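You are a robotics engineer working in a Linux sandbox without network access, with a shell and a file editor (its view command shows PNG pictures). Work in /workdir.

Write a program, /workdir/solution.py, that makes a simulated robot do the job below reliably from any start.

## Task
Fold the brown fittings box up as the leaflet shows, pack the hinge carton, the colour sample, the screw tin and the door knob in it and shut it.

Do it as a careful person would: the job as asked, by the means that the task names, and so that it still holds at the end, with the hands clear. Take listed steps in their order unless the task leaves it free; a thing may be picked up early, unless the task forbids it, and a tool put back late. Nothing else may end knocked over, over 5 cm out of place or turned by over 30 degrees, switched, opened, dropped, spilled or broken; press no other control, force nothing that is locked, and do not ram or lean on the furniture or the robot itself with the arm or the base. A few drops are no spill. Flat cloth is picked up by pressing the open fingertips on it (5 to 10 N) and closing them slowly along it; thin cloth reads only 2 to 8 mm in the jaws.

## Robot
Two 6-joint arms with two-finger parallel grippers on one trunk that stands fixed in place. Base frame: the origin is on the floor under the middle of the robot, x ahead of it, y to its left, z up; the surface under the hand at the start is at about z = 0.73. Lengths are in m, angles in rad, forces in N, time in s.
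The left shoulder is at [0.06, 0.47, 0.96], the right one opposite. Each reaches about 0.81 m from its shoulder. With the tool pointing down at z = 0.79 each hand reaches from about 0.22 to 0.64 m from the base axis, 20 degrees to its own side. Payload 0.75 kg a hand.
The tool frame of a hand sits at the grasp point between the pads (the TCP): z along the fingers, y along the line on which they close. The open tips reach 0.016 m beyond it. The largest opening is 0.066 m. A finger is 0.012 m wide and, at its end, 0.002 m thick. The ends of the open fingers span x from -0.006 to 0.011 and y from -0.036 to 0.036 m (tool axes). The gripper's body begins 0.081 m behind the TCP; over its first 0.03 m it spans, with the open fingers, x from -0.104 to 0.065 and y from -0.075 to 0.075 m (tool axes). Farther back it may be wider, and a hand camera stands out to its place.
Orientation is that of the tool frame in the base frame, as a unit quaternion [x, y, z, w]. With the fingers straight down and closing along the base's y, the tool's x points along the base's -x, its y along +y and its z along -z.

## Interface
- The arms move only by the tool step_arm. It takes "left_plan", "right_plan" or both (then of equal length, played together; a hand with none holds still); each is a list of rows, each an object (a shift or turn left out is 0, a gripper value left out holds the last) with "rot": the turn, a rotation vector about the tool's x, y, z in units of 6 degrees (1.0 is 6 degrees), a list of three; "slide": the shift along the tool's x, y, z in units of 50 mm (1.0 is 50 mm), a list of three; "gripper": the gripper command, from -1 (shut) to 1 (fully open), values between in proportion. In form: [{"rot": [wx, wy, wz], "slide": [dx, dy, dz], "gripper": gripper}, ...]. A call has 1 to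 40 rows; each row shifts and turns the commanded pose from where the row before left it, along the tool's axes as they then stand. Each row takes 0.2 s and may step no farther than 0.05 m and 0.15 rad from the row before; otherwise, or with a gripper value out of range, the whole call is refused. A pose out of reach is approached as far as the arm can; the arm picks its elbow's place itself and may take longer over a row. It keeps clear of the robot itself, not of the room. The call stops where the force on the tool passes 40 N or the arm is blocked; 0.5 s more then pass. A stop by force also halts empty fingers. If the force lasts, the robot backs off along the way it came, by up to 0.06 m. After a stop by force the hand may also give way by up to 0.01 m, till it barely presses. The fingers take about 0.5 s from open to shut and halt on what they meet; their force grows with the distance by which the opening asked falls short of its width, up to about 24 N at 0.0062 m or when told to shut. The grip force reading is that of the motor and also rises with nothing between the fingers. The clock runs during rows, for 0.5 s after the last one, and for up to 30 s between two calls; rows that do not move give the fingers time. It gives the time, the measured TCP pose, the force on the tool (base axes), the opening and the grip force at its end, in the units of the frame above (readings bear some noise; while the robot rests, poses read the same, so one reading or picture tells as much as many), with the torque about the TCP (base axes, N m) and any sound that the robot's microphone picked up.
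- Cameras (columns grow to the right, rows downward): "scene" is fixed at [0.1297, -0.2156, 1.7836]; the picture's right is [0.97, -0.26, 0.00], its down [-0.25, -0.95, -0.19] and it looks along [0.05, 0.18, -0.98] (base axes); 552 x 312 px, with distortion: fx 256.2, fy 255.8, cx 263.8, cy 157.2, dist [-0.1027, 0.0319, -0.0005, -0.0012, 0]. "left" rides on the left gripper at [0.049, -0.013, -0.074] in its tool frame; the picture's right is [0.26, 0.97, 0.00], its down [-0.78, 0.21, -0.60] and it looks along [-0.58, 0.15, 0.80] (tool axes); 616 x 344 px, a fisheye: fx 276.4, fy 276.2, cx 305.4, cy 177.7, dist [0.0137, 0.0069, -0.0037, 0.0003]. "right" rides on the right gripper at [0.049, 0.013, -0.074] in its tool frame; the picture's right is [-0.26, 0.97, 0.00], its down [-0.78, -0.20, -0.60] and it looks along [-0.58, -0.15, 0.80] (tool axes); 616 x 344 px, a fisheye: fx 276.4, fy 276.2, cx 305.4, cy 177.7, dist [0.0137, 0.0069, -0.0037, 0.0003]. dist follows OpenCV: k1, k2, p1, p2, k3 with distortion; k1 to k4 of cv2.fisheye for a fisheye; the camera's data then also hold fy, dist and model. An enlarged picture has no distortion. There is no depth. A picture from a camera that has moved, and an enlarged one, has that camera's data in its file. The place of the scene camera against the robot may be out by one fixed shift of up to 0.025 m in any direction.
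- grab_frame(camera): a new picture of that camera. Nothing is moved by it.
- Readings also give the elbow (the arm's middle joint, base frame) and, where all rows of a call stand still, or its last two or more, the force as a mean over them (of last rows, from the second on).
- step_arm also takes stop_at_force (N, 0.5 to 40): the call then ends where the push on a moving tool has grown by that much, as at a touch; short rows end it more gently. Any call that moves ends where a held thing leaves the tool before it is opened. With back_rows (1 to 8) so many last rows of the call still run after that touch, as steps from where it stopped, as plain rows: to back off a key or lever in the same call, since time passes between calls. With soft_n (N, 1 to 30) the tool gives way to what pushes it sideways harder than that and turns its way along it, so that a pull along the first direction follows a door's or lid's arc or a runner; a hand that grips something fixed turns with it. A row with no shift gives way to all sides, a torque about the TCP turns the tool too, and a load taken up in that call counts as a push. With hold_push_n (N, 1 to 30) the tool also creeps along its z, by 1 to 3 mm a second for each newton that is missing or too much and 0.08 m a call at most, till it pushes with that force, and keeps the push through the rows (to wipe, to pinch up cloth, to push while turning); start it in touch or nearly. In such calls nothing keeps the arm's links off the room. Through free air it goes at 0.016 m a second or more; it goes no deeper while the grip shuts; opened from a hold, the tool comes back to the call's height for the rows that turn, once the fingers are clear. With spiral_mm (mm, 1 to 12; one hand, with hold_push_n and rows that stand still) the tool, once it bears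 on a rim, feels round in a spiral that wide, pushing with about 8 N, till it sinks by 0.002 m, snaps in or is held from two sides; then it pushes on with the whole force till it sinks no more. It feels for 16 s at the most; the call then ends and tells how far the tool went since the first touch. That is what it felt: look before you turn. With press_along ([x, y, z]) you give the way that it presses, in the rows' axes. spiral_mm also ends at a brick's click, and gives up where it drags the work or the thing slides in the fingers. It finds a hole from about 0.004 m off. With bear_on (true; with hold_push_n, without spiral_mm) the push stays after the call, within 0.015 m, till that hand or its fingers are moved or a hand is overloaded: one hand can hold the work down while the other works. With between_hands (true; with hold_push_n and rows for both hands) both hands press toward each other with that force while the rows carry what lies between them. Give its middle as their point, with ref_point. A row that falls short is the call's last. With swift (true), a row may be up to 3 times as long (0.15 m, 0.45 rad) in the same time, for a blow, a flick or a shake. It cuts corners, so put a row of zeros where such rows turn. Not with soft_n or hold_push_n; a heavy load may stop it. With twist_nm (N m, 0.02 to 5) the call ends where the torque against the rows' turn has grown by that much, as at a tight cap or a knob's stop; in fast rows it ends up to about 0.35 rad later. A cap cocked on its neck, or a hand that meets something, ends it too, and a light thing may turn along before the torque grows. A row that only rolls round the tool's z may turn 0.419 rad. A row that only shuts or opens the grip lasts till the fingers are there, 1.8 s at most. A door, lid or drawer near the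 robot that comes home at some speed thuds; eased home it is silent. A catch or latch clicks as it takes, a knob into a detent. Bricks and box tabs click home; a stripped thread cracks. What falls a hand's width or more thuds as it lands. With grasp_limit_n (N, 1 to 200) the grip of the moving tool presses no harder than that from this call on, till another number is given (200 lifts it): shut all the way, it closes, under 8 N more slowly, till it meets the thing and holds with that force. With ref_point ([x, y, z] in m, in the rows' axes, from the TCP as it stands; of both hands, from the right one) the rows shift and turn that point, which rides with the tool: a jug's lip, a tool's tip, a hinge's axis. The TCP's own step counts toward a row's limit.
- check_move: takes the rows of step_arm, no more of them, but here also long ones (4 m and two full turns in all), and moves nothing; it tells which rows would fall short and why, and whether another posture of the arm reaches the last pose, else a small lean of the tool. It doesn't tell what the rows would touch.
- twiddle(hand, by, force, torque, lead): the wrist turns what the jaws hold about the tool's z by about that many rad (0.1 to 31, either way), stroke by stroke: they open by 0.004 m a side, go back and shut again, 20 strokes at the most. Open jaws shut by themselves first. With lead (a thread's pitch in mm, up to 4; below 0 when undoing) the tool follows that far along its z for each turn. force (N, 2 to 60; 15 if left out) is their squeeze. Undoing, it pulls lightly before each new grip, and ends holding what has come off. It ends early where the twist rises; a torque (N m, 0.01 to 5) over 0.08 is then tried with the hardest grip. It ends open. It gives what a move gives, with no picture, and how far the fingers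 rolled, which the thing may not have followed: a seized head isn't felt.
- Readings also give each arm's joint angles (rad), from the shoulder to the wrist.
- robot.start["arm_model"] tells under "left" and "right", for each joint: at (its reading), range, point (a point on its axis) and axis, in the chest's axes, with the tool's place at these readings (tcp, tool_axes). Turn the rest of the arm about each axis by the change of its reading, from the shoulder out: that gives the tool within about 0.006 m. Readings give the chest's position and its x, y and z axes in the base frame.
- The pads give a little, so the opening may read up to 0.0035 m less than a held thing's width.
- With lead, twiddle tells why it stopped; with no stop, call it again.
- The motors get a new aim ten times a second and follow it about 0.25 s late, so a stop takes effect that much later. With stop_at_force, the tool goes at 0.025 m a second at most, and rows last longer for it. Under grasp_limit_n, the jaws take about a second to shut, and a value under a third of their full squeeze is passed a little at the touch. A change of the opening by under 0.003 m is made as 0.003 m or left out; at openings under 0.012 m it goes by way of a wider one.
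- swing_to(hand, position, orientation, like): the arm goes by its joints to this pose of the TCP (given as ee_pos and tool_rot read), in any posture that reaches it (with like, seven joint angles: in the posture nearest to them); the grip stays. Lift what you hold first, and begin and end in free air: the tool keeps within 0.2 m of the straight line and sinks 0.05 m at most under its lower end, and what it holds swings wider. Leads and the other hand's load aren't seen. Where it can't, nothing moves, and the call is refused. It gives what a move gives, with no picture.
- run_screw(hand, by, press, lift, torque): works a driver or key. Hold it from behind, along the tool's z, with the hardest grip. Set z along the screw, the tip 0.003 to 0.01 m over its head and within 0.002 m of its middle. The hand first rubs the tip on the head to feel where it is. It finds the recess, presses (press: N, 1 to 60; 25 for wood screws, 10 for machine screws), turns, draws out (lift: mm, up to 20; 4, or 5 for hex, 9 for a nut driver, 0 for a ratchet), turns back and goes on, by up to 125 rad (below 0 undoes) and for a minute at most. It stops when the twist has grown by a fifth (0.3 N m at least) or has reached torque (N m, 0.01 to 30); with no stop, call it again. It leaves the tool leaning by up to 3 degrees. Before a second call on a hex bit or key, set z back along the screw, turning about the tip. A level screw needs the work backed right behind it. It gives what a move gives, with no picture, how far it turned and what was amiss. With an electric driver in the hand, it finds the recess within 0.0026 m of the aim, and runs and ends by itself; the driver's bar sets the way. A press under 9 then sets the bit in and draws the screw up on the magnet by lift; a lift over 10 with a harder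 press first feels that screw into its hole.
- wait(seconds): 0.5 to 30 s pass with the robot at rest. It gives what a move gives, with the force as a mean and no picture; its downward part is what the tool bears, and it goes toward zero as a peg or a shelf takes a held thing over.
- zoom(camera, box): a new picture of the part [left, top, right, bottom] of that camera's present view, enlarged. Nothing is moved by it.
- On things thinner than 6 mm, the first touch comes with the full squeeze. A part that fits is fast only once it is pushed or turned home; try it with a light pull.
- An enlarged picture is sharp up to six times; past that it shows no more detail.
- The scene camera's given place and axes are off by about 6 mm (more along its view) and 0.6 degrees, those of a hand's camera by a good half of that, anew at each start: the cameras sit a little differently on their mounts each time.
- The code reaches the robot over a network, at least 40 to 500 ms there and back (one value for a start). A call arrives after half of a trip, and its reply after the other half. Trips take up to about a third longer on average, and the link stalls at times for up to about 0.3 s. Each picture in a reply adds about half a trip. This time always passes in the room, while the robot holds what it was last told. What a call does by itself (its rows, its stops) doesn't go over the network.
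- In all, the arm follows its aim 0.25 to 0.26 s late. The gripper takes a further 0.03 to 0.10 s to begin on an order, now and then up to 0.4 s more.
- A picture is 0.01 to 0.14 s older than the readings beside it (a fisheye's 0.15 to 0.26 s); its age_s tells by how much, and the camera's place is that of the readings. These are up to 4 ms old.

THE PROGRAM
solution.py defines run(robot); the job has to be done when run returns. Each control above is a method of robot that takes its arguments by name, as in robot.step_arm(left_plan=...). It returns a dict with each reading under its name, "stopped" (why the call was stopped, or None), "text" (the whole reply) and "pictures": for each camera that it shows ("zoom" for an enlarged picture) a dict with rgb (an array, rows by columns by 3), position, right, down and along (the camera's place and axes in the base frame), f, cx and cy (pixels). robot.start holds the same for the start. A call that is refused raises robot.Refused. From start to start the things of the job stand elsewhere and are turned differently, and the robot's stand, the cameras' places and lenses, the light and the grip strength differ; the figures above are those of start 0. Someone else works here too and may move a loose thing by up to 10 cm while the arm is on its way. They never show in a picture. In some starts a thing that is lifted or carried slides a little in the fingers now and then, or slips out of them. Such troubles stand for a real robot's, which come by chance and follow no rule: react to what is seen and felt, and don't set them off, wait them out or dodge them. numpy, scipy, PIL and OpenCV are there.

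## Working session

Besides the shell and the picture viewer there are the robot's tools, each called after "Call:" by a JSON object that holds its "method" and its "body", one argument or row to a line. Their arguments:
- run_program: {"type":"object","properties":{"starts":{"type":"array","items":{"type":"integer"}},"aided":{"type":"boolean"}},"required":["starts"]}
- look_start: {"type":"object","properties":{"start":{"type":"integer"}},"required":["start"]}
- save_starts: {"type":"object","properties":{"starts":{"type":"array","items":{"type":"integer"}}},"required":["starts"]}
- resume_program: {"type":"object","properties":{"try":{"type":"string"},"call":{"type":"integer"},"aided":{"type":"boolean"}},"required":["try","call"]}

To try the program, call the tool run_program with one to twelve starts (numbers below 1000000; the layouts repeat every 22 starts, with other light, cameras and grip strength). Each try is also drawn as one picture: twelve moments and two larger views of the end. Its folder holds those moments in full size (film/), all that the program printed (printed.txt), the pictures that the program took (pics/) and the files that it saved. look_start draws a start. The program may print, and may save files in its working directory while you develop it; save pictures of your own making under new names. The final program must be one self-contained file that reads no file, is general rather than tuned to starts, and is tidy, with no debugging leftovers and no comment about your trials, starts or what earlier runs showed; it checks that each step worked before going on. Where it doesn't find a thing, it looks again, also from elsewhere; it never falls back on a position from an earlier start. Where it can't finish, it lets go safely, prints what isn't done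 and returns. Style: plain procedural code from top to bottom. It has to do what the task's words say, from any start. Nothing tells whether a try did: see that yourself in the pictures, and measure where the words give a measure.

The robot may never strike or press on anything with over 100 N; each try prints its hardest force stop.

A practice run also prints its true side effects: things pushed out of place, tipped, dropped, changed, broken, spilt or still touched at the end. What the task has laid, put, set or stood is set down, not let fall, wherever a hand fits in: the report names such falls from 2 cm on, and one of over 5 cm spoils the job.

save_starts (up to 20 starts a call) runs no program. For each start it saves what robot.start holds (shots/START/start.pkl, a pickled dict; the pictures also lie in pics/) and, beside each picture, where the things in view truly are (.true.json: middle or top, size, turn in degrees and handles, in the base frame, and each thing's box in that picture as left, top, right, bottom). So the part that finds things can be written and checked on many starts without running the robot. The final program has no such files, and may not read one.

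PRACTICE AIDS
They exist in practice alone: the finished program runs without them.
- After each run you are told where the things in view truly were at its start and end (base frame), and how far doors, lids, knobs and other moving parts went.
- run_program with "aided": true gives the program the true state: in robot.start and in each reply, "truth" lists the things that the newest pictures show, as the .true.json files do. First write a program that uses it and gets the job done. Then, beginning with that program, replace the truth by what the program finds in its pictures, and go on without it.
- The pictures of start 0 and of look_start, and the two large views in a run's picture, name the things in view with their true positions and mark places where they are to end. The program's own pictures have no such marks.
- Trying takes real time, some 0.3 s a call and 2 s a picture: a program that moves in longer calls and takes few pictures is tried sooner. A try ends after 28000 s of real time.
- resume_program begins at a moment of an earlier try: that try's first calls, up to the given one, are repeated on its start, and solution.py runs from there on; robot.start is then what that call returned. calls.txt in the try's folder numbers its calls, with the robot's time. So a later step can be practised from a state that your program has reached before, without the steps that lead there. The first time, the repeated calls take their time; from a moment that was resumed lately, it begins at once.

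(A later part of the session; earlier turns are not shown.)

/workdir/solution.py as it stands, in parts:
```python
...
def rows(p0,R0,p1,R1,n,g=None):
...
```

View /workdir/view/a.png

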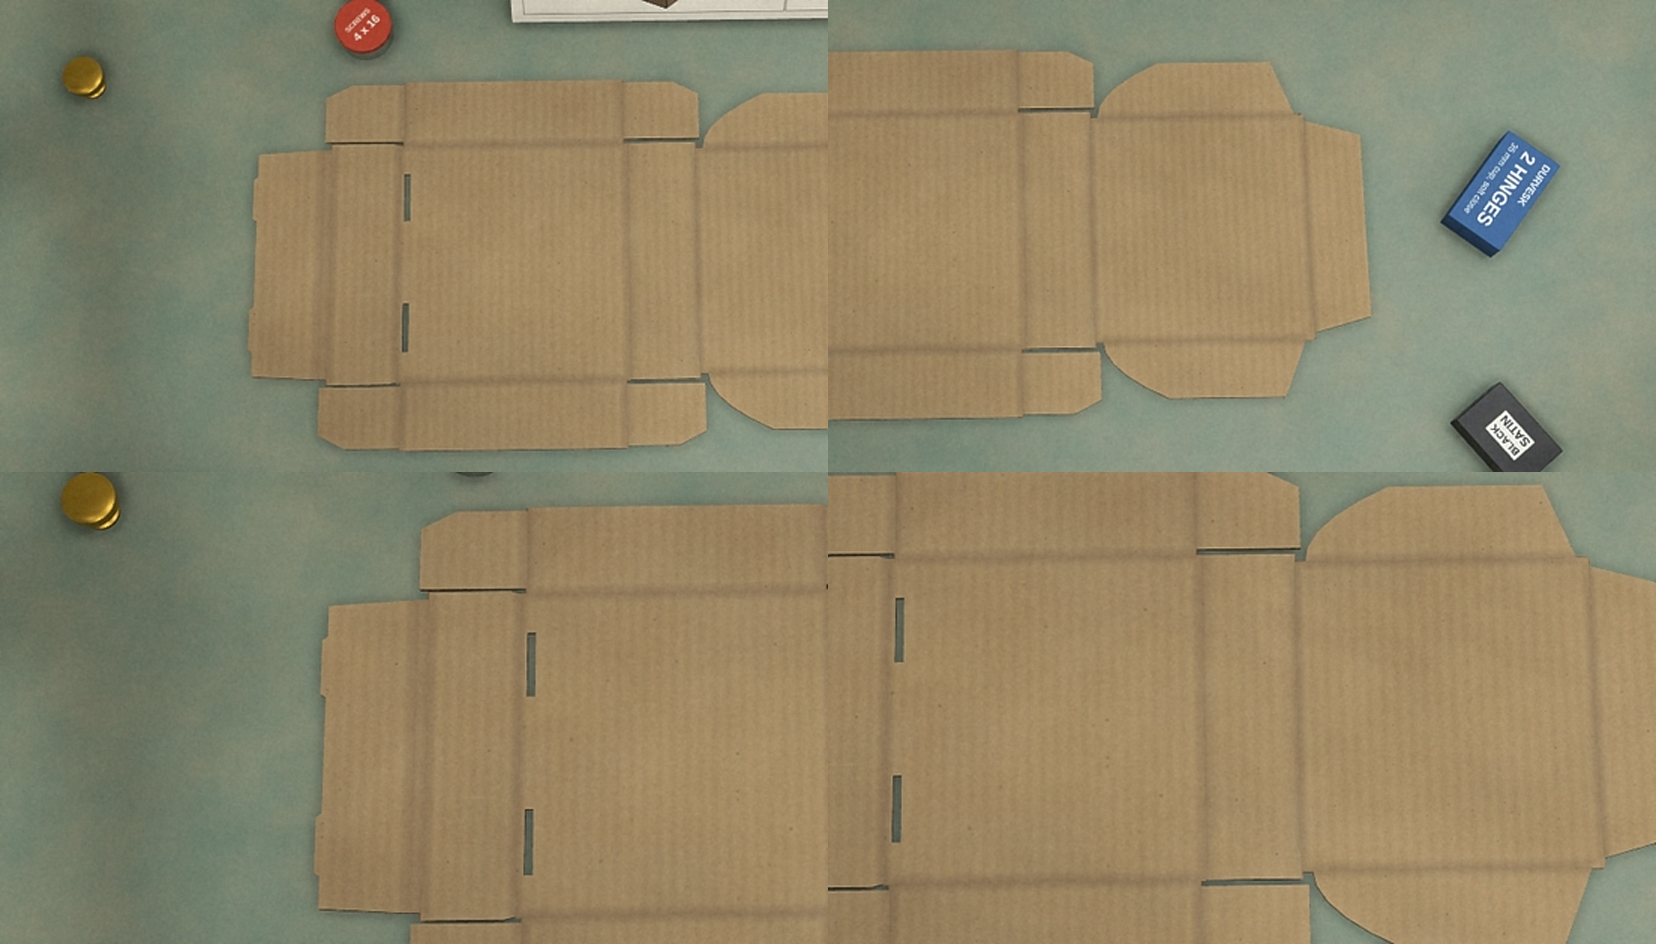

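View /workdir/view/b.png

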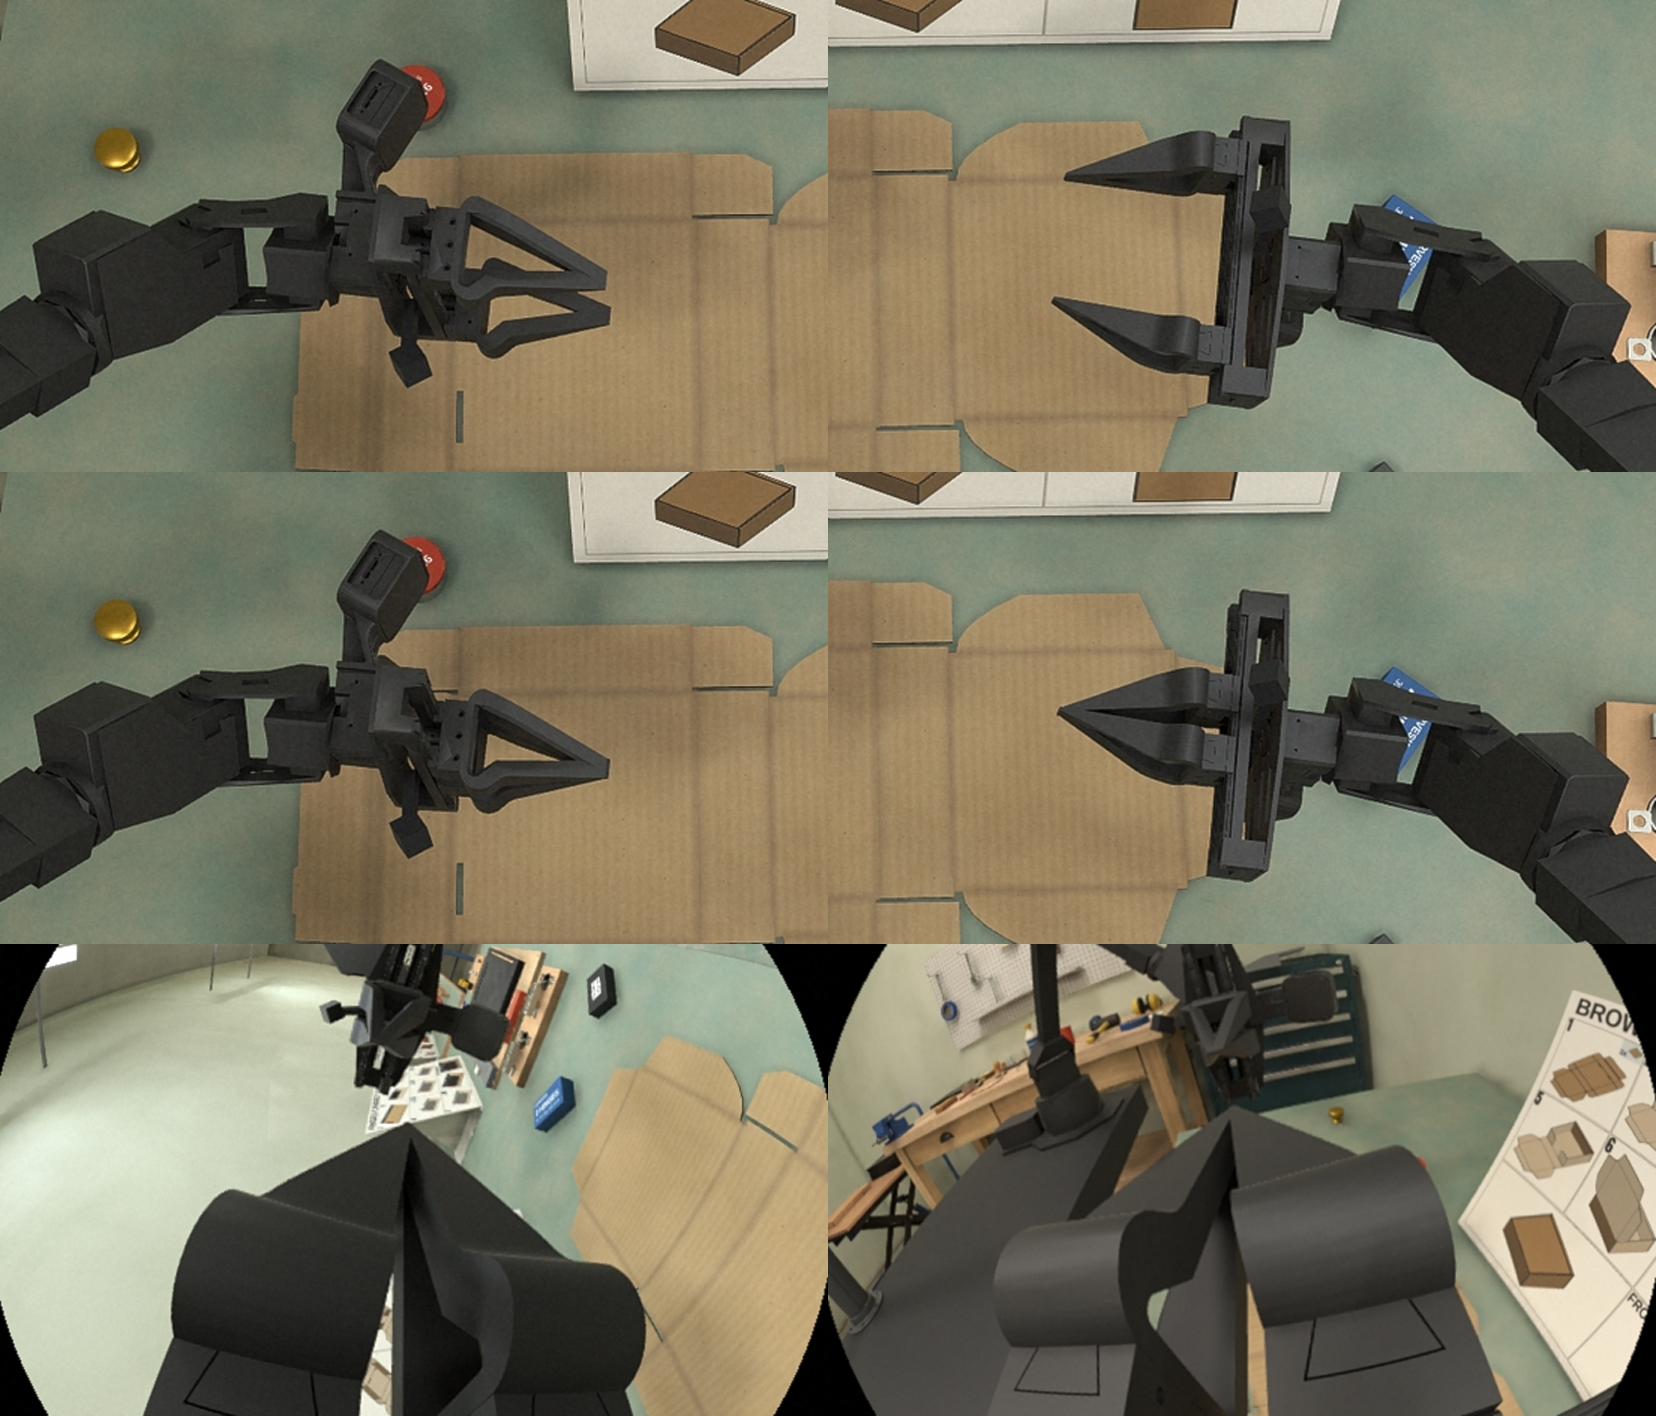

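```bash
cd /workdir; cat > tools.py <<'E'
import cv2, json, numpy as np
def load(f):
    c=json.load(open(f[:-4]+'.json'))
    for k in ('position','right','down','along','dist'):
        if k in c: c[k]=np.array(c[k],float)
    c['rgb']=cv2.imread(f)[:,:,::-1].copy(); return c
def project(c,P):
    d=np.asarray(P,float)-c['position']; x,y,z=d@c['right'],d@c['down'],d@c['along']
    if c.get('model')=='fisheye':
        r=np.hypot(x,y)+1e-12; t=np.arctan2(r,z); k=c['dist']
        td=t*(1+k[0]*t**2+k[1]*t**4+k[2]*t**6+k[3]*t**8); a,b=x*td/r,y*td/r
    else:
        a,b=x/z,y/z
        if 'dist' in c:
            k1,k2,p1,p2,k3=c['dist']; r2=a*a+b*b; s=1+k1*r2+k2*r2**2+k3*r2**3
            a,b=a*s+2*p1*a*b+p2*(r2+2*a*a), b*s+p1*(r2+2*b*b)+2*p2*a*b
    return np.stack([c['cx']+c['f']*a,c['cy']+c.get('fy',c['f'])*b],-1)
def rect(c,o,ex,ey,xr,yr,s=0.0005,grid=0.01):
    xs=np.arange(xr[0],xr[1],s); ys=np.arange(yr[0],yr[1],s); X,Y=np.meshgrid(xs,ys)
    uv=project(c,np.array(o)+X[...,None]*np.array(ex)+Y[...,None]*np.array(ey)).astype(np.float32)
    im=cv2.remap(c['rgb'],uv[...,0],uv[...,1],cv2.INTER_CUBIC)[:,:,::-1].copy()
    if grid:
        o2=im.copy()
        for x in np.arange(np.ceil(xr[0]/grid),xr[1]/grid):
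            u=int(round((x*grid-xr[0])/s)); cv2.line(o2,(u,0),(u,len(ys)),(255,255,0) if x%5==0 else (255,255,255),1)
            if x%2==0: cv2.putText(im,str(int(round(x*grid*1000))),(u-10,12),0,0.4,(0,255,255),1)
        for y in np.arange(np.ceil(yr[0]/grid),yr[1]/grid):
            v=int(round((y*grid-yr[0])/s)); cv2.line(o2,(0,v),(len(xs),v),(255,255,0) if y%5==0 else (255,255,255),1)
            if y%2==0: cv2.putText(im,str(int(round(y*grid*1000))),(0,v+4),0,0.4,(0,255,255),1)
        im=cv2.addWeighted(im,0.75,o2,0.25,0)
    return im
def mont(files,out,cols=2,fx=1.0):
    ims=[]
    for f in files:
        im=cv2.resize(cv2.imread(f),(int(552*fx),int(315*fx)),interpolation=cv2.INTER_AREA if fx<1 else cv2.INTER_CUBIC)
        cv2.putText(im,f.split('/')[-1][:-4],(3,14),0,0.5,(0,255,255),1); ims.append(im)
    while len(ims)%cols: ims.append(ims[0]*0)
    cv2.imwrite(out,np.vstack([np.hstack(ims[i:i+cols]) for i in range(0,len(ims),cols)]))
E
python3 - <<'E'
from tools import *
from scipy.spatial.transform import Rotation as Rot
d='runs/004_start9/pics/'
a=np.radians(-175); ex=np.array([np.cos(a),np.sin(a),0]); ey=np.array([-np.sin(a),np.cos(a),0])
o=[0.454,0.073,0.7326]
i1=rect(load(d+'007_zoom.png'),o,ey,ex,(-0.22,0.1),(-0.16,0.16),0.00035)
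i2=rect(load(d+'008_zoom.png'),o,ey,ex,(0.1,0.37),(-0.16,0.16),0.00035)
cv2.imwrite('view/a.png',np.hstack([i1,i2]))
R=Rot.from_quat([-0.002, 0.708, -0.706, 0.0]).as_matrix()
g1=rect(load(d+'020_zoom.png'),[0.4201, 0.0512, 0.9997],R[:,2],R[:,0],(-0.23,0.04),(-0.15,0.11),0.00035)
R=Rot.from_quat([0.496, 0.501, 0.503, -0.5]).as_matrix()
g2=rect(load(d+'021_zoom.png'),[0.4208, -0.1203, 1.0043],R[:,2],R[:,1],(-0.23,0.04),(-0.13,0.13),0.00035)
cv2.imwrite('view/b.png',np.clip(np.hstack([g1,g2]).astype(float)*1.4,0,255).astype(np.uint8))
E
```

```text
(no output)
```

View /workdir/view/a.png

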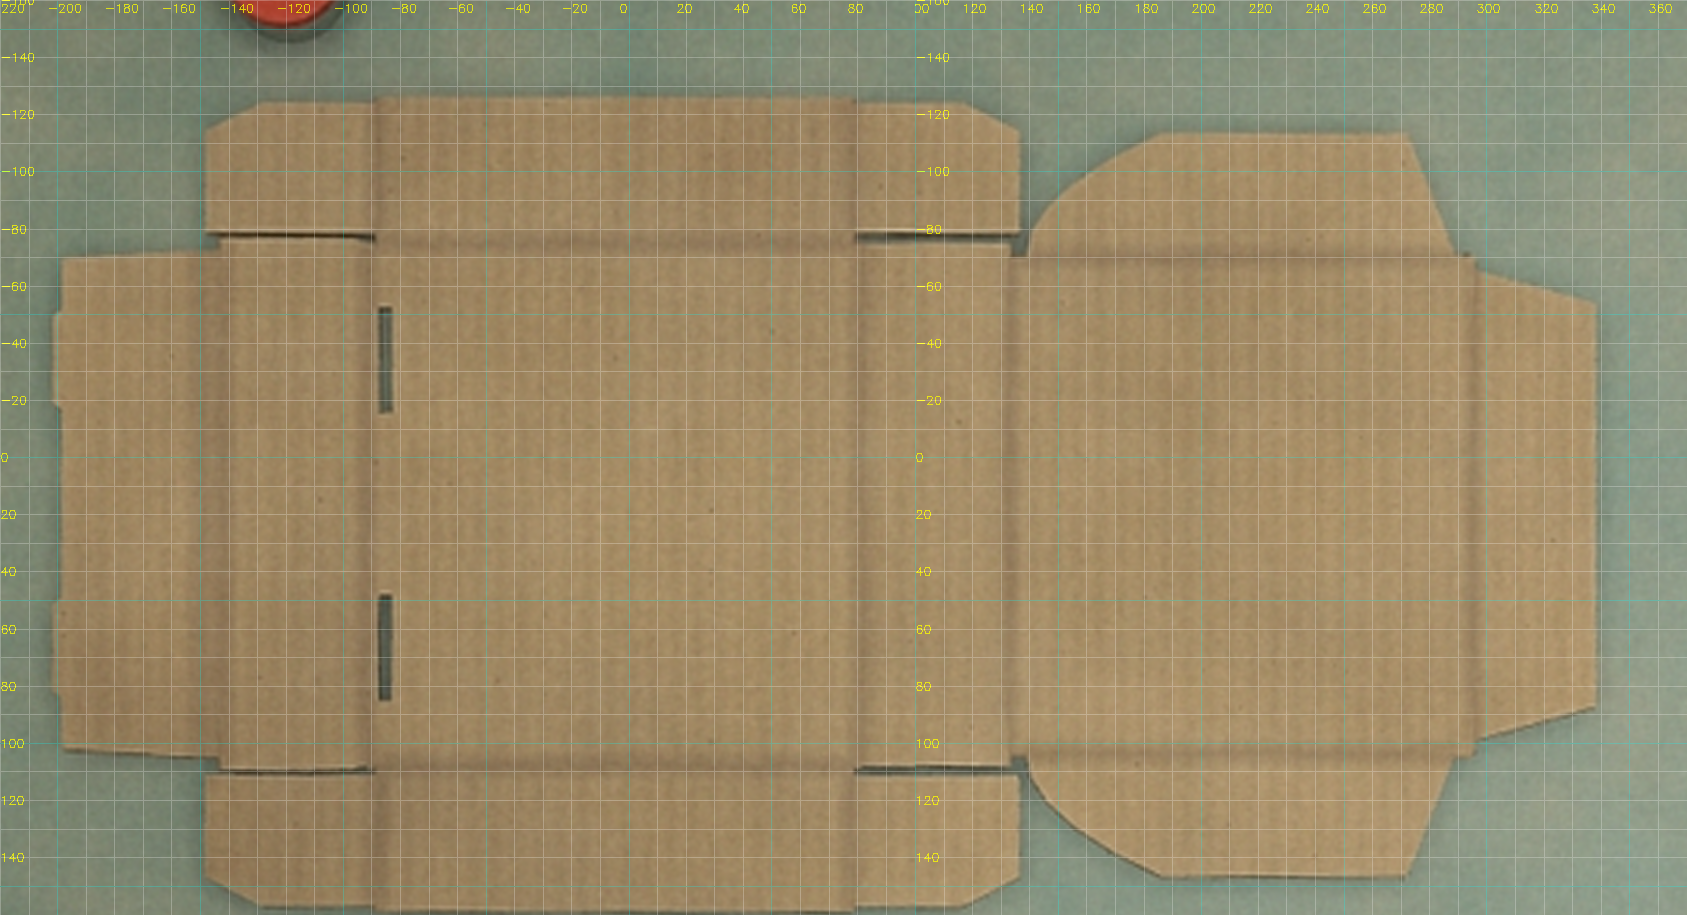

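View /workdir/view/b.png

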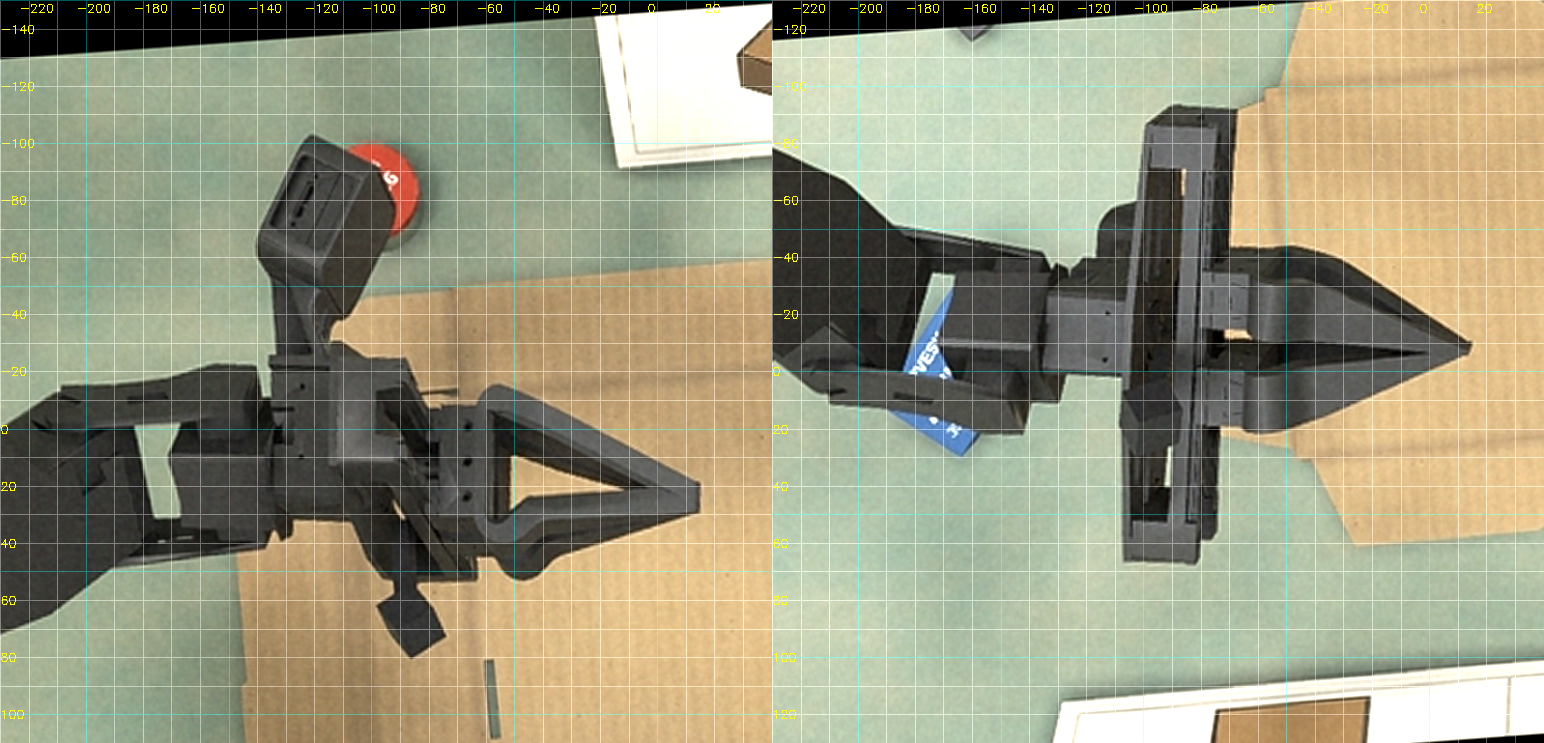

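```bash
cd /workdir; mkdir -p dev; cat > dev/lib0.py <<'E'
import numpy as np, pickle, cv2
from scipy.spatial.transform import Rotation as Rot
np.set_printoptions(precision=4,suppress=True,linewidth=200)
HANDS=('left','right'); S={}
def unit(v): v=np.array(v,float); return v/np.linalg.norm(v)
def turn(axis,deg): return Rot.from_rotvec(unit(axis)*np.radians(deg)).as_matrix()
def frame(z,x):
    z=unit(z); x=unit(np.array(x,float)-np.dot(x,z)*z); return np.column_stack([x,np.cross(z,x),z])
def read(h): r=S['last']; return np.array(r[h+'_ee_pos']), Rot.from_quat(r[h+'_tool_rot']).as_matrix()
def begin(robot):
    S['robot']=robot; S['last']=robot.start; S['cmd']={h:read(h) for h in HANDS}; S['n']=0
def angle(R0,R1): return np.linalg.norm(Rot.from_matrix(R0.T@R1).as_rotvec())
def densify(start,way,v,w):
    out=[]; p0,R0=start
    for p1,R1 in way:
        p1=np.array(p1,float); n=max(1,int(np.ceil(max(np.linalg.norm(p1-p0)/v,angle(R0,R1)/w))))
        rv=Rot.from_matrix(R0.T@R1).as_rotvec()
        out+=[(p0+(p1-p0)*i/n,R0@Rot.from_rotvec(rv*i/n).as_matrix()) for i in range(1,n+1)]
        p0,R0=p1,R1
    return out
def go(ways,v=0.03,w=0.12,grip={},still=0,**kw):
    P={h:densify(S['cmd'][h],way,v,w) for h,way in ways.items()}
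    for h in grip: P.setdefault(h,[S['cmd'][h]])
    n=max(len(p) for p in P.values())+still
    for h in P: P[h]+=[P[h][-1]]*(n-len(P[h]))
    for i in range(0,n,40):
        plans={}
        for h in P:
            p,R=S['cmd'][h]; rows=[]
            for pn,Rn in P[h][i:i+40]:
                row={'slide':[float(a) for a in R.T@(pn-p)/0.05],'rot':[float(a) for a in Rot.from_matrix(R.T@Rn).as_rotvec()/np.radians(6)]}
                if h in grip: row['gripper']=float(grip[h])
                rows.append(row); p,R=pn,Rn
            plans[h+'_plan']=rows; S['cmd'][h]=(p,R)
        r=S['robot'].step_arm(**plans,**kw); S['last']=r
        if r['stopped']:
            print('STOPPED',r['stopped'])
            for h in P: S['cmd'][h]=read(h)
            return r
    return r
def rep(tag,*hs):
    for h in hs or HANDS:
        p,R=read(h); c=S['cmd'][h]
        print(tag,h[0],'p',p,'err',np.round((p-c[0])*1000,1),'rot',np.round(np.degrees(Rot.from_matrix(R@c[1].T).as_rotvec()),1),'F',S['last'][h+'_wrist_force'],'w',S['last'][h+'_grip_width'])
def project(c,P):
    d=np.asarray(P,float)-c['position']; x,y,z=d@c['right'],d@c['down'],d@c['along']
    if c.get('model')=='fisheye':
        r=np.hypot(x,y)+1e-12; t=np.arctan2(r,z); k=c['dist']
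        td=t*(1+k[0]*t**2+k[1]*t**4+k[2]*t**6+k[3]*t**8); a,b=x*td/r,y*td/r
    else:
        a,b=x/z,y/z
        if 'dist' in c:
            k1,k2,p1,p2,k3=c['dist']; r2=a*a+b*b; s=1+k1*r2+k2*r2**2+k3*r2**3
            a,b=a*s+2*p1*a*b+p2*(r2+2*a*a), b*s+p1*(r2+2*b*b)+2*p2*a*b
    return np.stack([c['cx']+c['f']*a,c['cy']+c.get('fy',c['f'])*b],-1)
def zoom_at(P,half=0.16):
    c=S['robot'].start['pictures']['scene'] if 'scene' not in S else S['scene']
    u,v=project(c,P); w=half*c['f']/((np.array(P)-c['position'])@c['along'])
    return S['robot'].zoom(camera='scene',box=[max(0,u-w),max(0,v-w*0.57),min(552,u+w),min(312,v+w*0.57)])
def things(r): return {t['name'].replace('brown fittings box','').strip() or 'box':t for t in r.get('truth',[])}
def state(tag,r):
    T=things(r); b=T.get('box',{})
    print(tag,'box',b.get('centre'),b.get('yaw'),b.get('tilt'),{''.join(w[0] for w in n.split()) if ' ' in n else n:t['now'] for n,t in T.items() if 'now' in t and abs(t['now'])>0.4})
    return T
E
cat > dev/e1.py <<'E'
def run(robot):
    begin(robot); rng=np.random.default_rng(1); log=[]
    T=things(robot.start); b=T['box']; c=np.array(b['centre'])
    D=np.diag([-1.,1,-1]); park={'left':(np.array([0.3,0.5,1.0]),D),'right':(np.array([0.3,-0.5,1.0]),D)}
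    go({h:[park[h]] for h in HANDS})
    z=zoom_at([c[0],0,0.73],0.36); log.append(('scene',z['pictures']['zoom'],S['last'],b))
    for h,s in (('left',1),('right',-1)):
        for k in range(22):
            tilt=rng.uniform(5,60); head=rng.uniform(-100,-20)*s; roll=rng.uniform(-100,100)
            d=np.array([np.cos(np.radians(head)),np.sin(np.radians(head)),0])
            zt=d*np.sin(np.radians(tilt))+np.array([0,0,-np.cos(np.radians(tilt))])
            R=turn(zt,roll+180*s*0.5)@frame(zt,-d)
            R=turn(zt,roll)@frame(zt,[0,0,1]) if k%2 else turn(zt,roll)@frame(zt,-d)
            aim=np.array([c[0]+rng.uniform(-0.05,0.03),s*rng.uniform(-0.05,0.15),0.73])
            p=aim-zt*rng.uniform(0.14,0.2)/max(-zt[2],0.7)
            try: r=robot.swing_to(hand=h,position=list(p),orientation=list(Rot.from_matrix(R).as_quat()))
            except robot.Refused as e: print('refused',e); continue
            S['last']=r; S['cmd'][h]=(p,R); S['last']=robot.wait(seconds=0.5); rep(k,h)
            g=robot.grab_frame(camera=h); log.append((h,g['pictures'][h],S['last'],b))
        r=robot.swing_to(hand=h,position=list(park[h][0]),orientation=[0,1,0,0])
    pickle.dump((robot.start['arm_model'],log),open('calib.pkl','wb'))
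E
cat dev/lib0.py dev/e1.py > solution.py
```

```text
(no output)
```

Call:
{"method": "run_program", "body": {
  "starts": [9,17],
  "aided": true
}}

```text
start 9: the program ran to its end; ended at 197 s after 132 calls; force stops 0; side effects: none; picture: runs/005_start9/film.png
truly, at the start (base frame, m): brown fittings box middle [0.454, 0.073, 0.731], turned -175.0 degrees; hinge carton middle [0.514, -0.366, 0.741], turned 147.0 degrees; brown fittings box inside top [0.455, 0.072, 0.733], turned -175.0 degrees; colour sample middle [0.332, -0.374, 0.739], turned 44.0 degrees; screw tin middle [0.626, 0.203, 0.74], turned -38.0 degrees; door knob middle [0.569, 0.41, 0.741], turned 113.0 degrees; brown fittings box right front ear middle [0.328, 0.175, 0.731], turned to -0.0 degrees (shut 90.0, open 0.0); brown fittings box front wall middle [0.444, 0.185, 0.731], turned to -0.0 degrees (shut 90.0, open 0.0); brown fittings box wall top middle [0.442, 0.214, 0.731], turned to -0.0 degrees (shut 90.0, open 0.0); brown fittings box inner wall middle [0.439, 0.242, 0.731], turned to -0.0 degrees (shut 90.0, open 0.0); brown fittings box right lid wing middle [0.368, -0.158, 0.731], turned to 0.0 degrees (shut 90.0, open 0.0); brown fittings box right side middle [0.338, 0.063, 0.731], turned to 0.0 degrees (shut 90.0, open 0.0); brown fittings box lid middle [0.474, -0.145, 0.731], turned to 0.0 degrees (shut 90.0, open 0.0); brown fittings box right back ear middle [0.348, -0.048, 0.731], turned to 0.0 degrees (shut 90.0, open 0.0); brown fittings box lid flap middle [0.483, -0.247, 0.731], turned to 0.0 degrees (shut 90.0, open 0.0); brown fittings box back wall middle [0.464, -0.038, 0.731], turned to -0.0 degrees (shut 90.0, open 0.0)
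truly, at the end (base frame, m): brown fittings box middle [0.454, 0.073, 0.731], turned -175.0 degrees; hinge carton middle [0.514, -0.366, 0.741], turned 147.0 degrees; brown fittings box inside top [0.455, 0.072, 0.733], turned -175.0 degrees; colour sample middle [0.332, -0.374, 0.739], turned 44.0 degrees; screw tin middle [0.626, 0.203, 0.74], turned -38.0 degrees; door knob middle [0.569, 0.41, 0.741], turned 113.0 degrees; concealed hinge middle [0.375, -0.565, 0.752], turned -90.0 degrees; hinge holder middle [0.433, -0.565, 0.742], turned -90.0 degrees; concealed hinge middle [0.495, -0.565, 0.752], turned -90.0 degrees; brown fittings box inner wall middle [0.439, 0.242, 0.731], turned to -0.0 degrees (shut 90.0, open 0.0); brown fittings box lid flap middle [0.483, -0.247, 0.731], turned to 0.0 degrees (shut 90.0, open 0.0); brown fittings box wall top middle [0.442, 0.214, 0.731], turned to -0.0 degrees (shut 90.0, open 0.0); brown fittings box right front ear middle [0.328, 0.175, 0.731], turned to -0.0 degrees (shut 90.0, open 0.0); brown fittings box front wall middle [0.444, 0.185, 0.731], turned to -0.0 degrees (shut 90.0, open 0.0); brown fittings box right lid wing middle [0.368, -0.158, 0.731], turned to 0.0 degrees (shut 90.0, open 0.0)
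truly, parts that move: brown fittings box right front ear turns from 90 (shut) to 0 (open) degrees: -0 at the start, -0 to -0 on the way, -0 at the end; brown fittings box front wall turns from 90 (shut) to 0 (open) degrees: -0 at the start, -0 to -0 on the way, -0 at the end; brown fittings box wall top turns from 90 (shut) to 0 (open) degrees: -0 at the start, -0 to -0 on the way, -0 at the end; brown fittings box inner wall turns from 90 (shut) to 0 (open) degrees: -0 at the start, -0 to -0 on the way, -0 at the end; brown fittings box right lid wing turns from 90 (shut) to 0 (open) degrees: 0 at the start, 0 to 0 on the way, 0 at the end; brown fittings box right side turns from 90 (shut) to 0 (open) degrees: 0 at the start, 0 to 0 on the way, 0 at the end; brown fittings box lid turns from 90 (shut) to 0 (open) degrees: 0 at the start, 0 to 0 on the way, 0 at the end; brown fittings box right back ear turns from 90 (shut) to 0 (open) degrees: 0 at the start, 0 to 0 on the way, 0 at the end
  -0. ] F [-4.6, 0.9, 2.1] w 0.0659
19 l p [0.4317 0.242  0.8909] err [-5.2  0.8 -6.5] rot [0.3 1.  0. ] F [-4.5, 0.3, 0.6] w 0.0659
20 l p [0.3293 0.1084 0.8804] err [ -0.3   1.9 -11.7] rot [1.3 0.7 0.1] F [3.7, -4.7, -2.5] w 0.0659
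21 l p [0.4223 0.0488 0.896 ] err [-3.1  2.3 -8.6] rot [0.6 0.7 0.1] F [-4.8, 5.1, -0.7] w 0.0659
0 r p [ 0.278  -0.2155  0.8747] err [ 0.3  0.2 -1.1] rot [-0.2  0.3  0.1] F [0.3, 0.7, 3.9] w 0.0659
1 r p [ 0.37   -0.1155  0.871 ] err [-4.2 -3.8 -7. ] rot [-0.8  0.8 -0.1] F [-3.4, -3.5, 2.4] w 0.0659
2 r p [ 0.3863 -0.1177  0.8715] err [-2.6 -4.5 -7.4] rot [-0.7  0.9 -0.3] F [-1.9, -3.6, 0.0] w 0.0659
3 r p [ 0.387  -0.1821  0.8646] err [-0.7 -0.5 -4.4] rot [-0.8  0.1  0.3] F [1.3, 0.8, 0.9] w 0.0659
4 r p [ 0.45   -0.0823  0.9201] err [-1.4 -3.6 -8.4] rot [-0.5  0.9 -0.3] F [-5.0, -6.5, -0.6] w 0.0659
5 r p [ 0.3144 -0.1453  0.9166] err [ 0.7 -3.1 -9.9] rot [-1.4  0.9 -0.3] F [3.5, 4.1, -0.9] w 0.0659
6 r p [ 0.3855 -0.0982  0.8852] err [-3.5 -3.1 -7.7] rot [-1.   0.5  0.4] F [-4.7, -4.2, 0.2] w 0.0659
7 r p [ 0.402  -0.2115  0.8755] err [ -2.8  -1.1 -11.6] rot [-1.1  1.4  0.2] F [6.2, 3.0, -1.6] w 0.0659
8 r p [ 0.4026 -0.1043  0.8791] err [-3.8 -3.7 -7.5] rot [-0.8  0.7  0.3] F [-1.8, -2.2, 1.9] w 0.0659
9 r p [ 0.4108 -0.3266  0.8545] err [ 0.2  0.5 -2.7] rot [-0.5 -0.1  0.3] F [1.3, 0.1, 0.7] w 0.0659
10 r p [ 0.375  -0.0798  0.8783] err [ -3.9  -5.9 -20.3] rot [-2.1  1.3  0.1] F [-0.2, 0.5, -4.2] w 0.0659
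11 r p [ 0.4265 -0.1479  0.899 ] err [-3.4 -2.4 -7.3] rot [-0.7  0.7  0.6] F [-4.3, -2.9, -0.5] w 0.0659
12 r p [ 0.2945 -0.224   0.8586] err [-0.9 -1.4 -6.7] rot [-0.8  0.9 -0.1] F [2.6, 4.0, -3.7] w 0.0659
13 r p [ 0.4365 -0.0693  0.8979] err [-3.2 -2.4 -8.8] rot [-0.7  0.8 -0.4] F [-3.3, -3.5, 0.0] w 0.0659
refused it found no way there; nothing moved
15 r p [ 0.4397 -0.0379  0.8695] err [-3.5 -2.1 -8.5] rot [-0.9  0.8  0.4] F [-4.8, -5.2, 0.1] w 0.0659
16 r p [ 0.4418 -0.0688  0.907 ] err [ -3.3  -2.6 -20.4] rot [-1.8  1.6 -0.4] F [-2.1, -2.3, -2.3] w 0.0659
refused it found no way there; nothing moved
18 r p [ 0.4395 -0.0336  0.88  ] err [-2.2 -1.5 -5.9] rot [-0.8  0.8 -0.1] F [-1.6, -1.8, 1.8] w 0.0659
19 r p [ 0.4537 -0.1268  0.854 ] err [ -4.4  -1.4 -18. ] rot [-1.4  1.4  0.9] F [6.9, 5.2, -2.0] w 0.0659
20 r p [ 0.3776 -0.0148  0.8545] err [ -1.5  -4.7 -20.4] rot [-2.   1.3 -0.2] F [3.0, 5.9, -2.4] w 0.0659
21 r p [ 0.4542 -0.0554  0.8625] err [-3.7 -2.6 -8.8] rot [-1.1  0.6  0.4] F [-6.0, -5.1, -0.2] w 0.0659

start 17: the program ran to its end; ended at 206 s after 134 calls; force stops 0; side effects: none; picture: runs/005_start17/film.png
truly, at the start (base frame, m): brown fittings box middle [0.45, 0.001, 0.731], turned 2.0 degrees; hinge carton middle [0.543, -0.343, 0.741], turned -22.0 degrees; brown fittings box inside top [0.45, 0.002, 0.733], turned 2.0 degrees; colour sample middle [0.399, -0.352, 0.739], turned -62.0 degrees; screw tin middle [0.363, 0.417, 0.74], turned 93.0 degrees; door knob middle [0.479, 0.399, 0.741], turned -15.0 degrees; brown fittings box left front ear middle [0.338, -0.116, 0.731], turned to -0.0 degrees (shut 90.0, open 0.0); brown fittings box left side middle [0.333, -0.004, 0.731], turned to 0.0 degrees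 (shut 90.0, open 0.0); brown fittings box front wall middle [0.455, -0.111, 0.731], turned to -0.0 degrees (shut 90.0, open 0.0); brown fittings box wall top middle [0.456, -0.14, 0.731], turned to -0.0 degrees (shut 90.0, open 0.0); brown fittings box left back ear middle [0.329, 0.108, 0.731], turned to 0.0 degrees (shut 90.0, open 0.0); brown fittings box inner wall middle [0.457, -0.169, 0.731], turned to -0.0 degrees (shut 90.0, open 0.0); brown fittings box left lid wing middle [0.335, 0.219, 0.731], turned to 0.0 degrees (shut 90.0, open 0.0); brown fittings box back wall middle [0.446, 0.113, 0.731], turned to -0.0 degrees (shut 90.0, open 0.0); brown fittings box lid middle [0.442, 0.22, 0.731], turned to 0.0 degrees (shut 90.0, open 0.0); brown fittings box right front ear middle [0.572, -0.107, 0.731], turned to -0.0 degrees (shut 90.0, open 0.0)
truly, at the end (base frame, m): brown fittings box middle [0.45, 0.001, 0.731], turned 2.0 degrees; hinge carton middle [0.543, -0.343, 0.741], turned -22.0 degrees; brown fittings box inside top [0.45, 0.002, 0.733], turned 2.0 degrees; colour sample middle [0.399, -0.352, 0.739], turned -62.0 degrees; screw tin middle [0.363, 0.417, 0.74], turned 93.0 degrees; door knob middle [0.479, 0.399, 0.741], turned -15.0 degrees; concealed hinge middle [0.425, -0.565, 0.752], turned -90.0 degrees; hinge holder middle [0.483, -0.565, 0.742], turned -90.0 degrees; brown fittings box lid flap middle [0.438, 0.322, 0.731], turned to 0.0 degrees (shut 90.0, open 0.0); concealed hinge middle [0.545, -0.565, 0.752], turned -90.0 degrees; brown fittings box left lid wing middle [0.335, 0.219, 0.731], turned to 0.0 degrees (shut 90.0, open 0.0); brown fittings box lid middle [0.442, 0.22, 0.731], turned to 0.0 degrees (shut 90.0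, open 0.0)
truly, parts that move: brown fittings box left front ear turns from 90 (shut) to 0 (open) degrees: -0 at the start, -0 to -0 on the way, -0 at the end; brown fittings box left side turns from 90 (shut) to 0 (open) degrees: 0 at the start, 0 to 0 on the way, 0 at the end; brown fittings box front wall turns from 90 (shut) to 0 (open) degrees: -0 at the start, -0 to -0 on the way, -0 at the end; brown fittings box wall top turns from 90 (shut) to 0 (open) degrees: -0 at the start, -0 to -0 on the way, -0 at the end; brown fittings box left back ear turns from 90 (shut) to 0 (open) degrees: 0 at the start, 0 to 0 on the way, 0 at the end; brown fittings box inner wall turns from 90 (shut) to 0 (open) degrees: -0 at the start, -0 to -0 on the way, -0 at the end; brown fittings box left lid wing turns from 90 (shut) to 0 (open) degrees: 0 at the start, 0 to 0 on the way, 0 at the end; brown fittings box back wall turns from 90 (shut) to 0 (open) degrees: -0 at the start, -0 to -0 on the way, -0 at the end
rr [-4.2  0.6 -5.5] rot [ 0.2  0.8 -0.2] F [-4.4, 1.8, 0.8] w 0.0661
20 l p [0.3245 0.1085 0.8801] err [ -1.1   2.  -12. ] rot [ 1.4  0.9 -0.3] F [2.1, -4.9, -2.3] w 0.0661
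21 l p [0.4181 0.0479 0.8971] err [-3.3  1.4 -7.5] rot [0.6 0.9 0.1] F [-5.4, 5.2, 0.0] w 0.0661
0 r p [ 0.2734 -0.2167  0.8741] err [-0.3 -1.  -1.7] rot [-0.4  0.4 -0.1] F [1.1, -0.5, 2.3] w 0.0661
1 r p [ 0.3658 -0.1143  0.8712] err [-4.4 -2.6 -6.8] rot [-0.9  0.6  0.1] F [-3.2, -2.1, 2.5] w 0.0661
2 r p [ 0.3827 -0.1174  0.872 ] err [-2.2 -4.2 -6.9] rot [-0.7  0.8 -0.1] F [-1.9, -3.0, 0.7] w 0.0661
3 r p [ 0.3811 -0.182   0.8626] err [-2.6 -0.4 -6.4] rot [-0.8  0.8  0.3] F [3.2, 0.7, -0.7] w 0.0661
4 r p [ 0.4454 -0.0823  0.9197] err [-2.  -3.6 -8.8] rot [-0.8  0.8 -0. ] F [-5.0, -3.9, -1.0] w 0.0661
5 r p [ 0.31   -0.1449  0.9171] err [ 0.3 -2.7 -9.4] rot [-1.4  0.9 -0.2] F [1.9, 3.9, -2.0] w 0.0661
6 r p [ 0.3813 -0.0975  0.8862] err [-3.7 -2.4 -6.7] rot [-0.8  0.5  0.5] F [-3.7, -4.2, -0.1] w 0.0661
7 r p [ 0.3979 -0.2119  0.8758] err [ -2.9  -1.5 -11.3] rot [-1.1  1.6  0.1] F [4.3, 3.2, -1.4] w 0.0661
8 r p [ 0.3996 -0.1039  0.8796] err [-2.8 -3.3 -7. ] rot [-0.7  0.6 -0.1] F [-1.6, -1.6, 2.2] w 0.0661
9 r p [ 0.4051 -0.3261  0.8544] err [-1.5  1.  -2.8] rot [-0.2  0.1  0.2] F [-1.9, 1.1, 1.2] w 0.0661
10 r p [ 0.3718 -0.0791  0.8794] err [ -3.1  -5.2 -19.2] rot [-1.9  1.4  0.2] F [0.3, 0.1, -3.0] w 0.0661
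11 r p [ 0.422  -0.1474  0.8994] err [-3.9 -1.9 -6.9] rot [-0.8  0.7  0.3] F [-3.9, -3.2, -0.1] w 0.0661
12 r p [ 0.2907 -0.2248  0.8594] err [-0.7 -2.2 -5.9] rot [-0.7  1.  -0.4] F [2.1, 4.7, -2.9] w 0.0661
13 r p [ 0.4316 -0.0679  0.8981] err [-4.1 -1.  -8.6] rot [-0.7  1.  -0.1] F [-5.0, -5.2, -0.9] w 0.0661
14 r p [ 0.4428 -0.0072  0.9175] err [-0.8 -1.8 -9.6] rot [-0.9  0.7  0. ] F [-2.7, -3.0, 0.2] w 0.0661
15 r p [ 0.4357 -0.0388  0.8553] err [ -3.5  -3.  -22.7] rot [-1.9  1.9  0.3] F [7.1, 7.4, -1.7] w 0.0661
16 r p [ 0.4378 -0.0683  0.9038] err [ -3.3  -2.1 -23.6] rot [-1.9  1.8 -0.4] F [2.9, 4.0, -1.5] w 0.0661
refused it found no way there; nothing moved
18 r p [ 0.4361 -0.0331  0.8803] err [-1.6 -1.  -5.6] rot [-0.6  0.5  0.1] F [-0.1, -0.7, 1.9] w 0.0661
19 r p [ 0.4503 -0.1274  0.8534] err [ -3.8  -2.  -18.6] rot [-1.3  1.5  0.5] F [5.9, 4.6, -1.8] w 0.0661
20 r p [ 0.3736 -0.0146  0.8552] err [ -1.5  -4.5 -19.7] rot [-1.9  1.4 -0.3] F [2.1, 4.3, -2.7] w 0.0661
21 r p [ 0.4504 -0.0553  0.8621] err [-3.5 -2.5 -9.2] rot [-0.8  0.6  0.3] F [-4.5, -4.7, 0.4] w 0.0661
```

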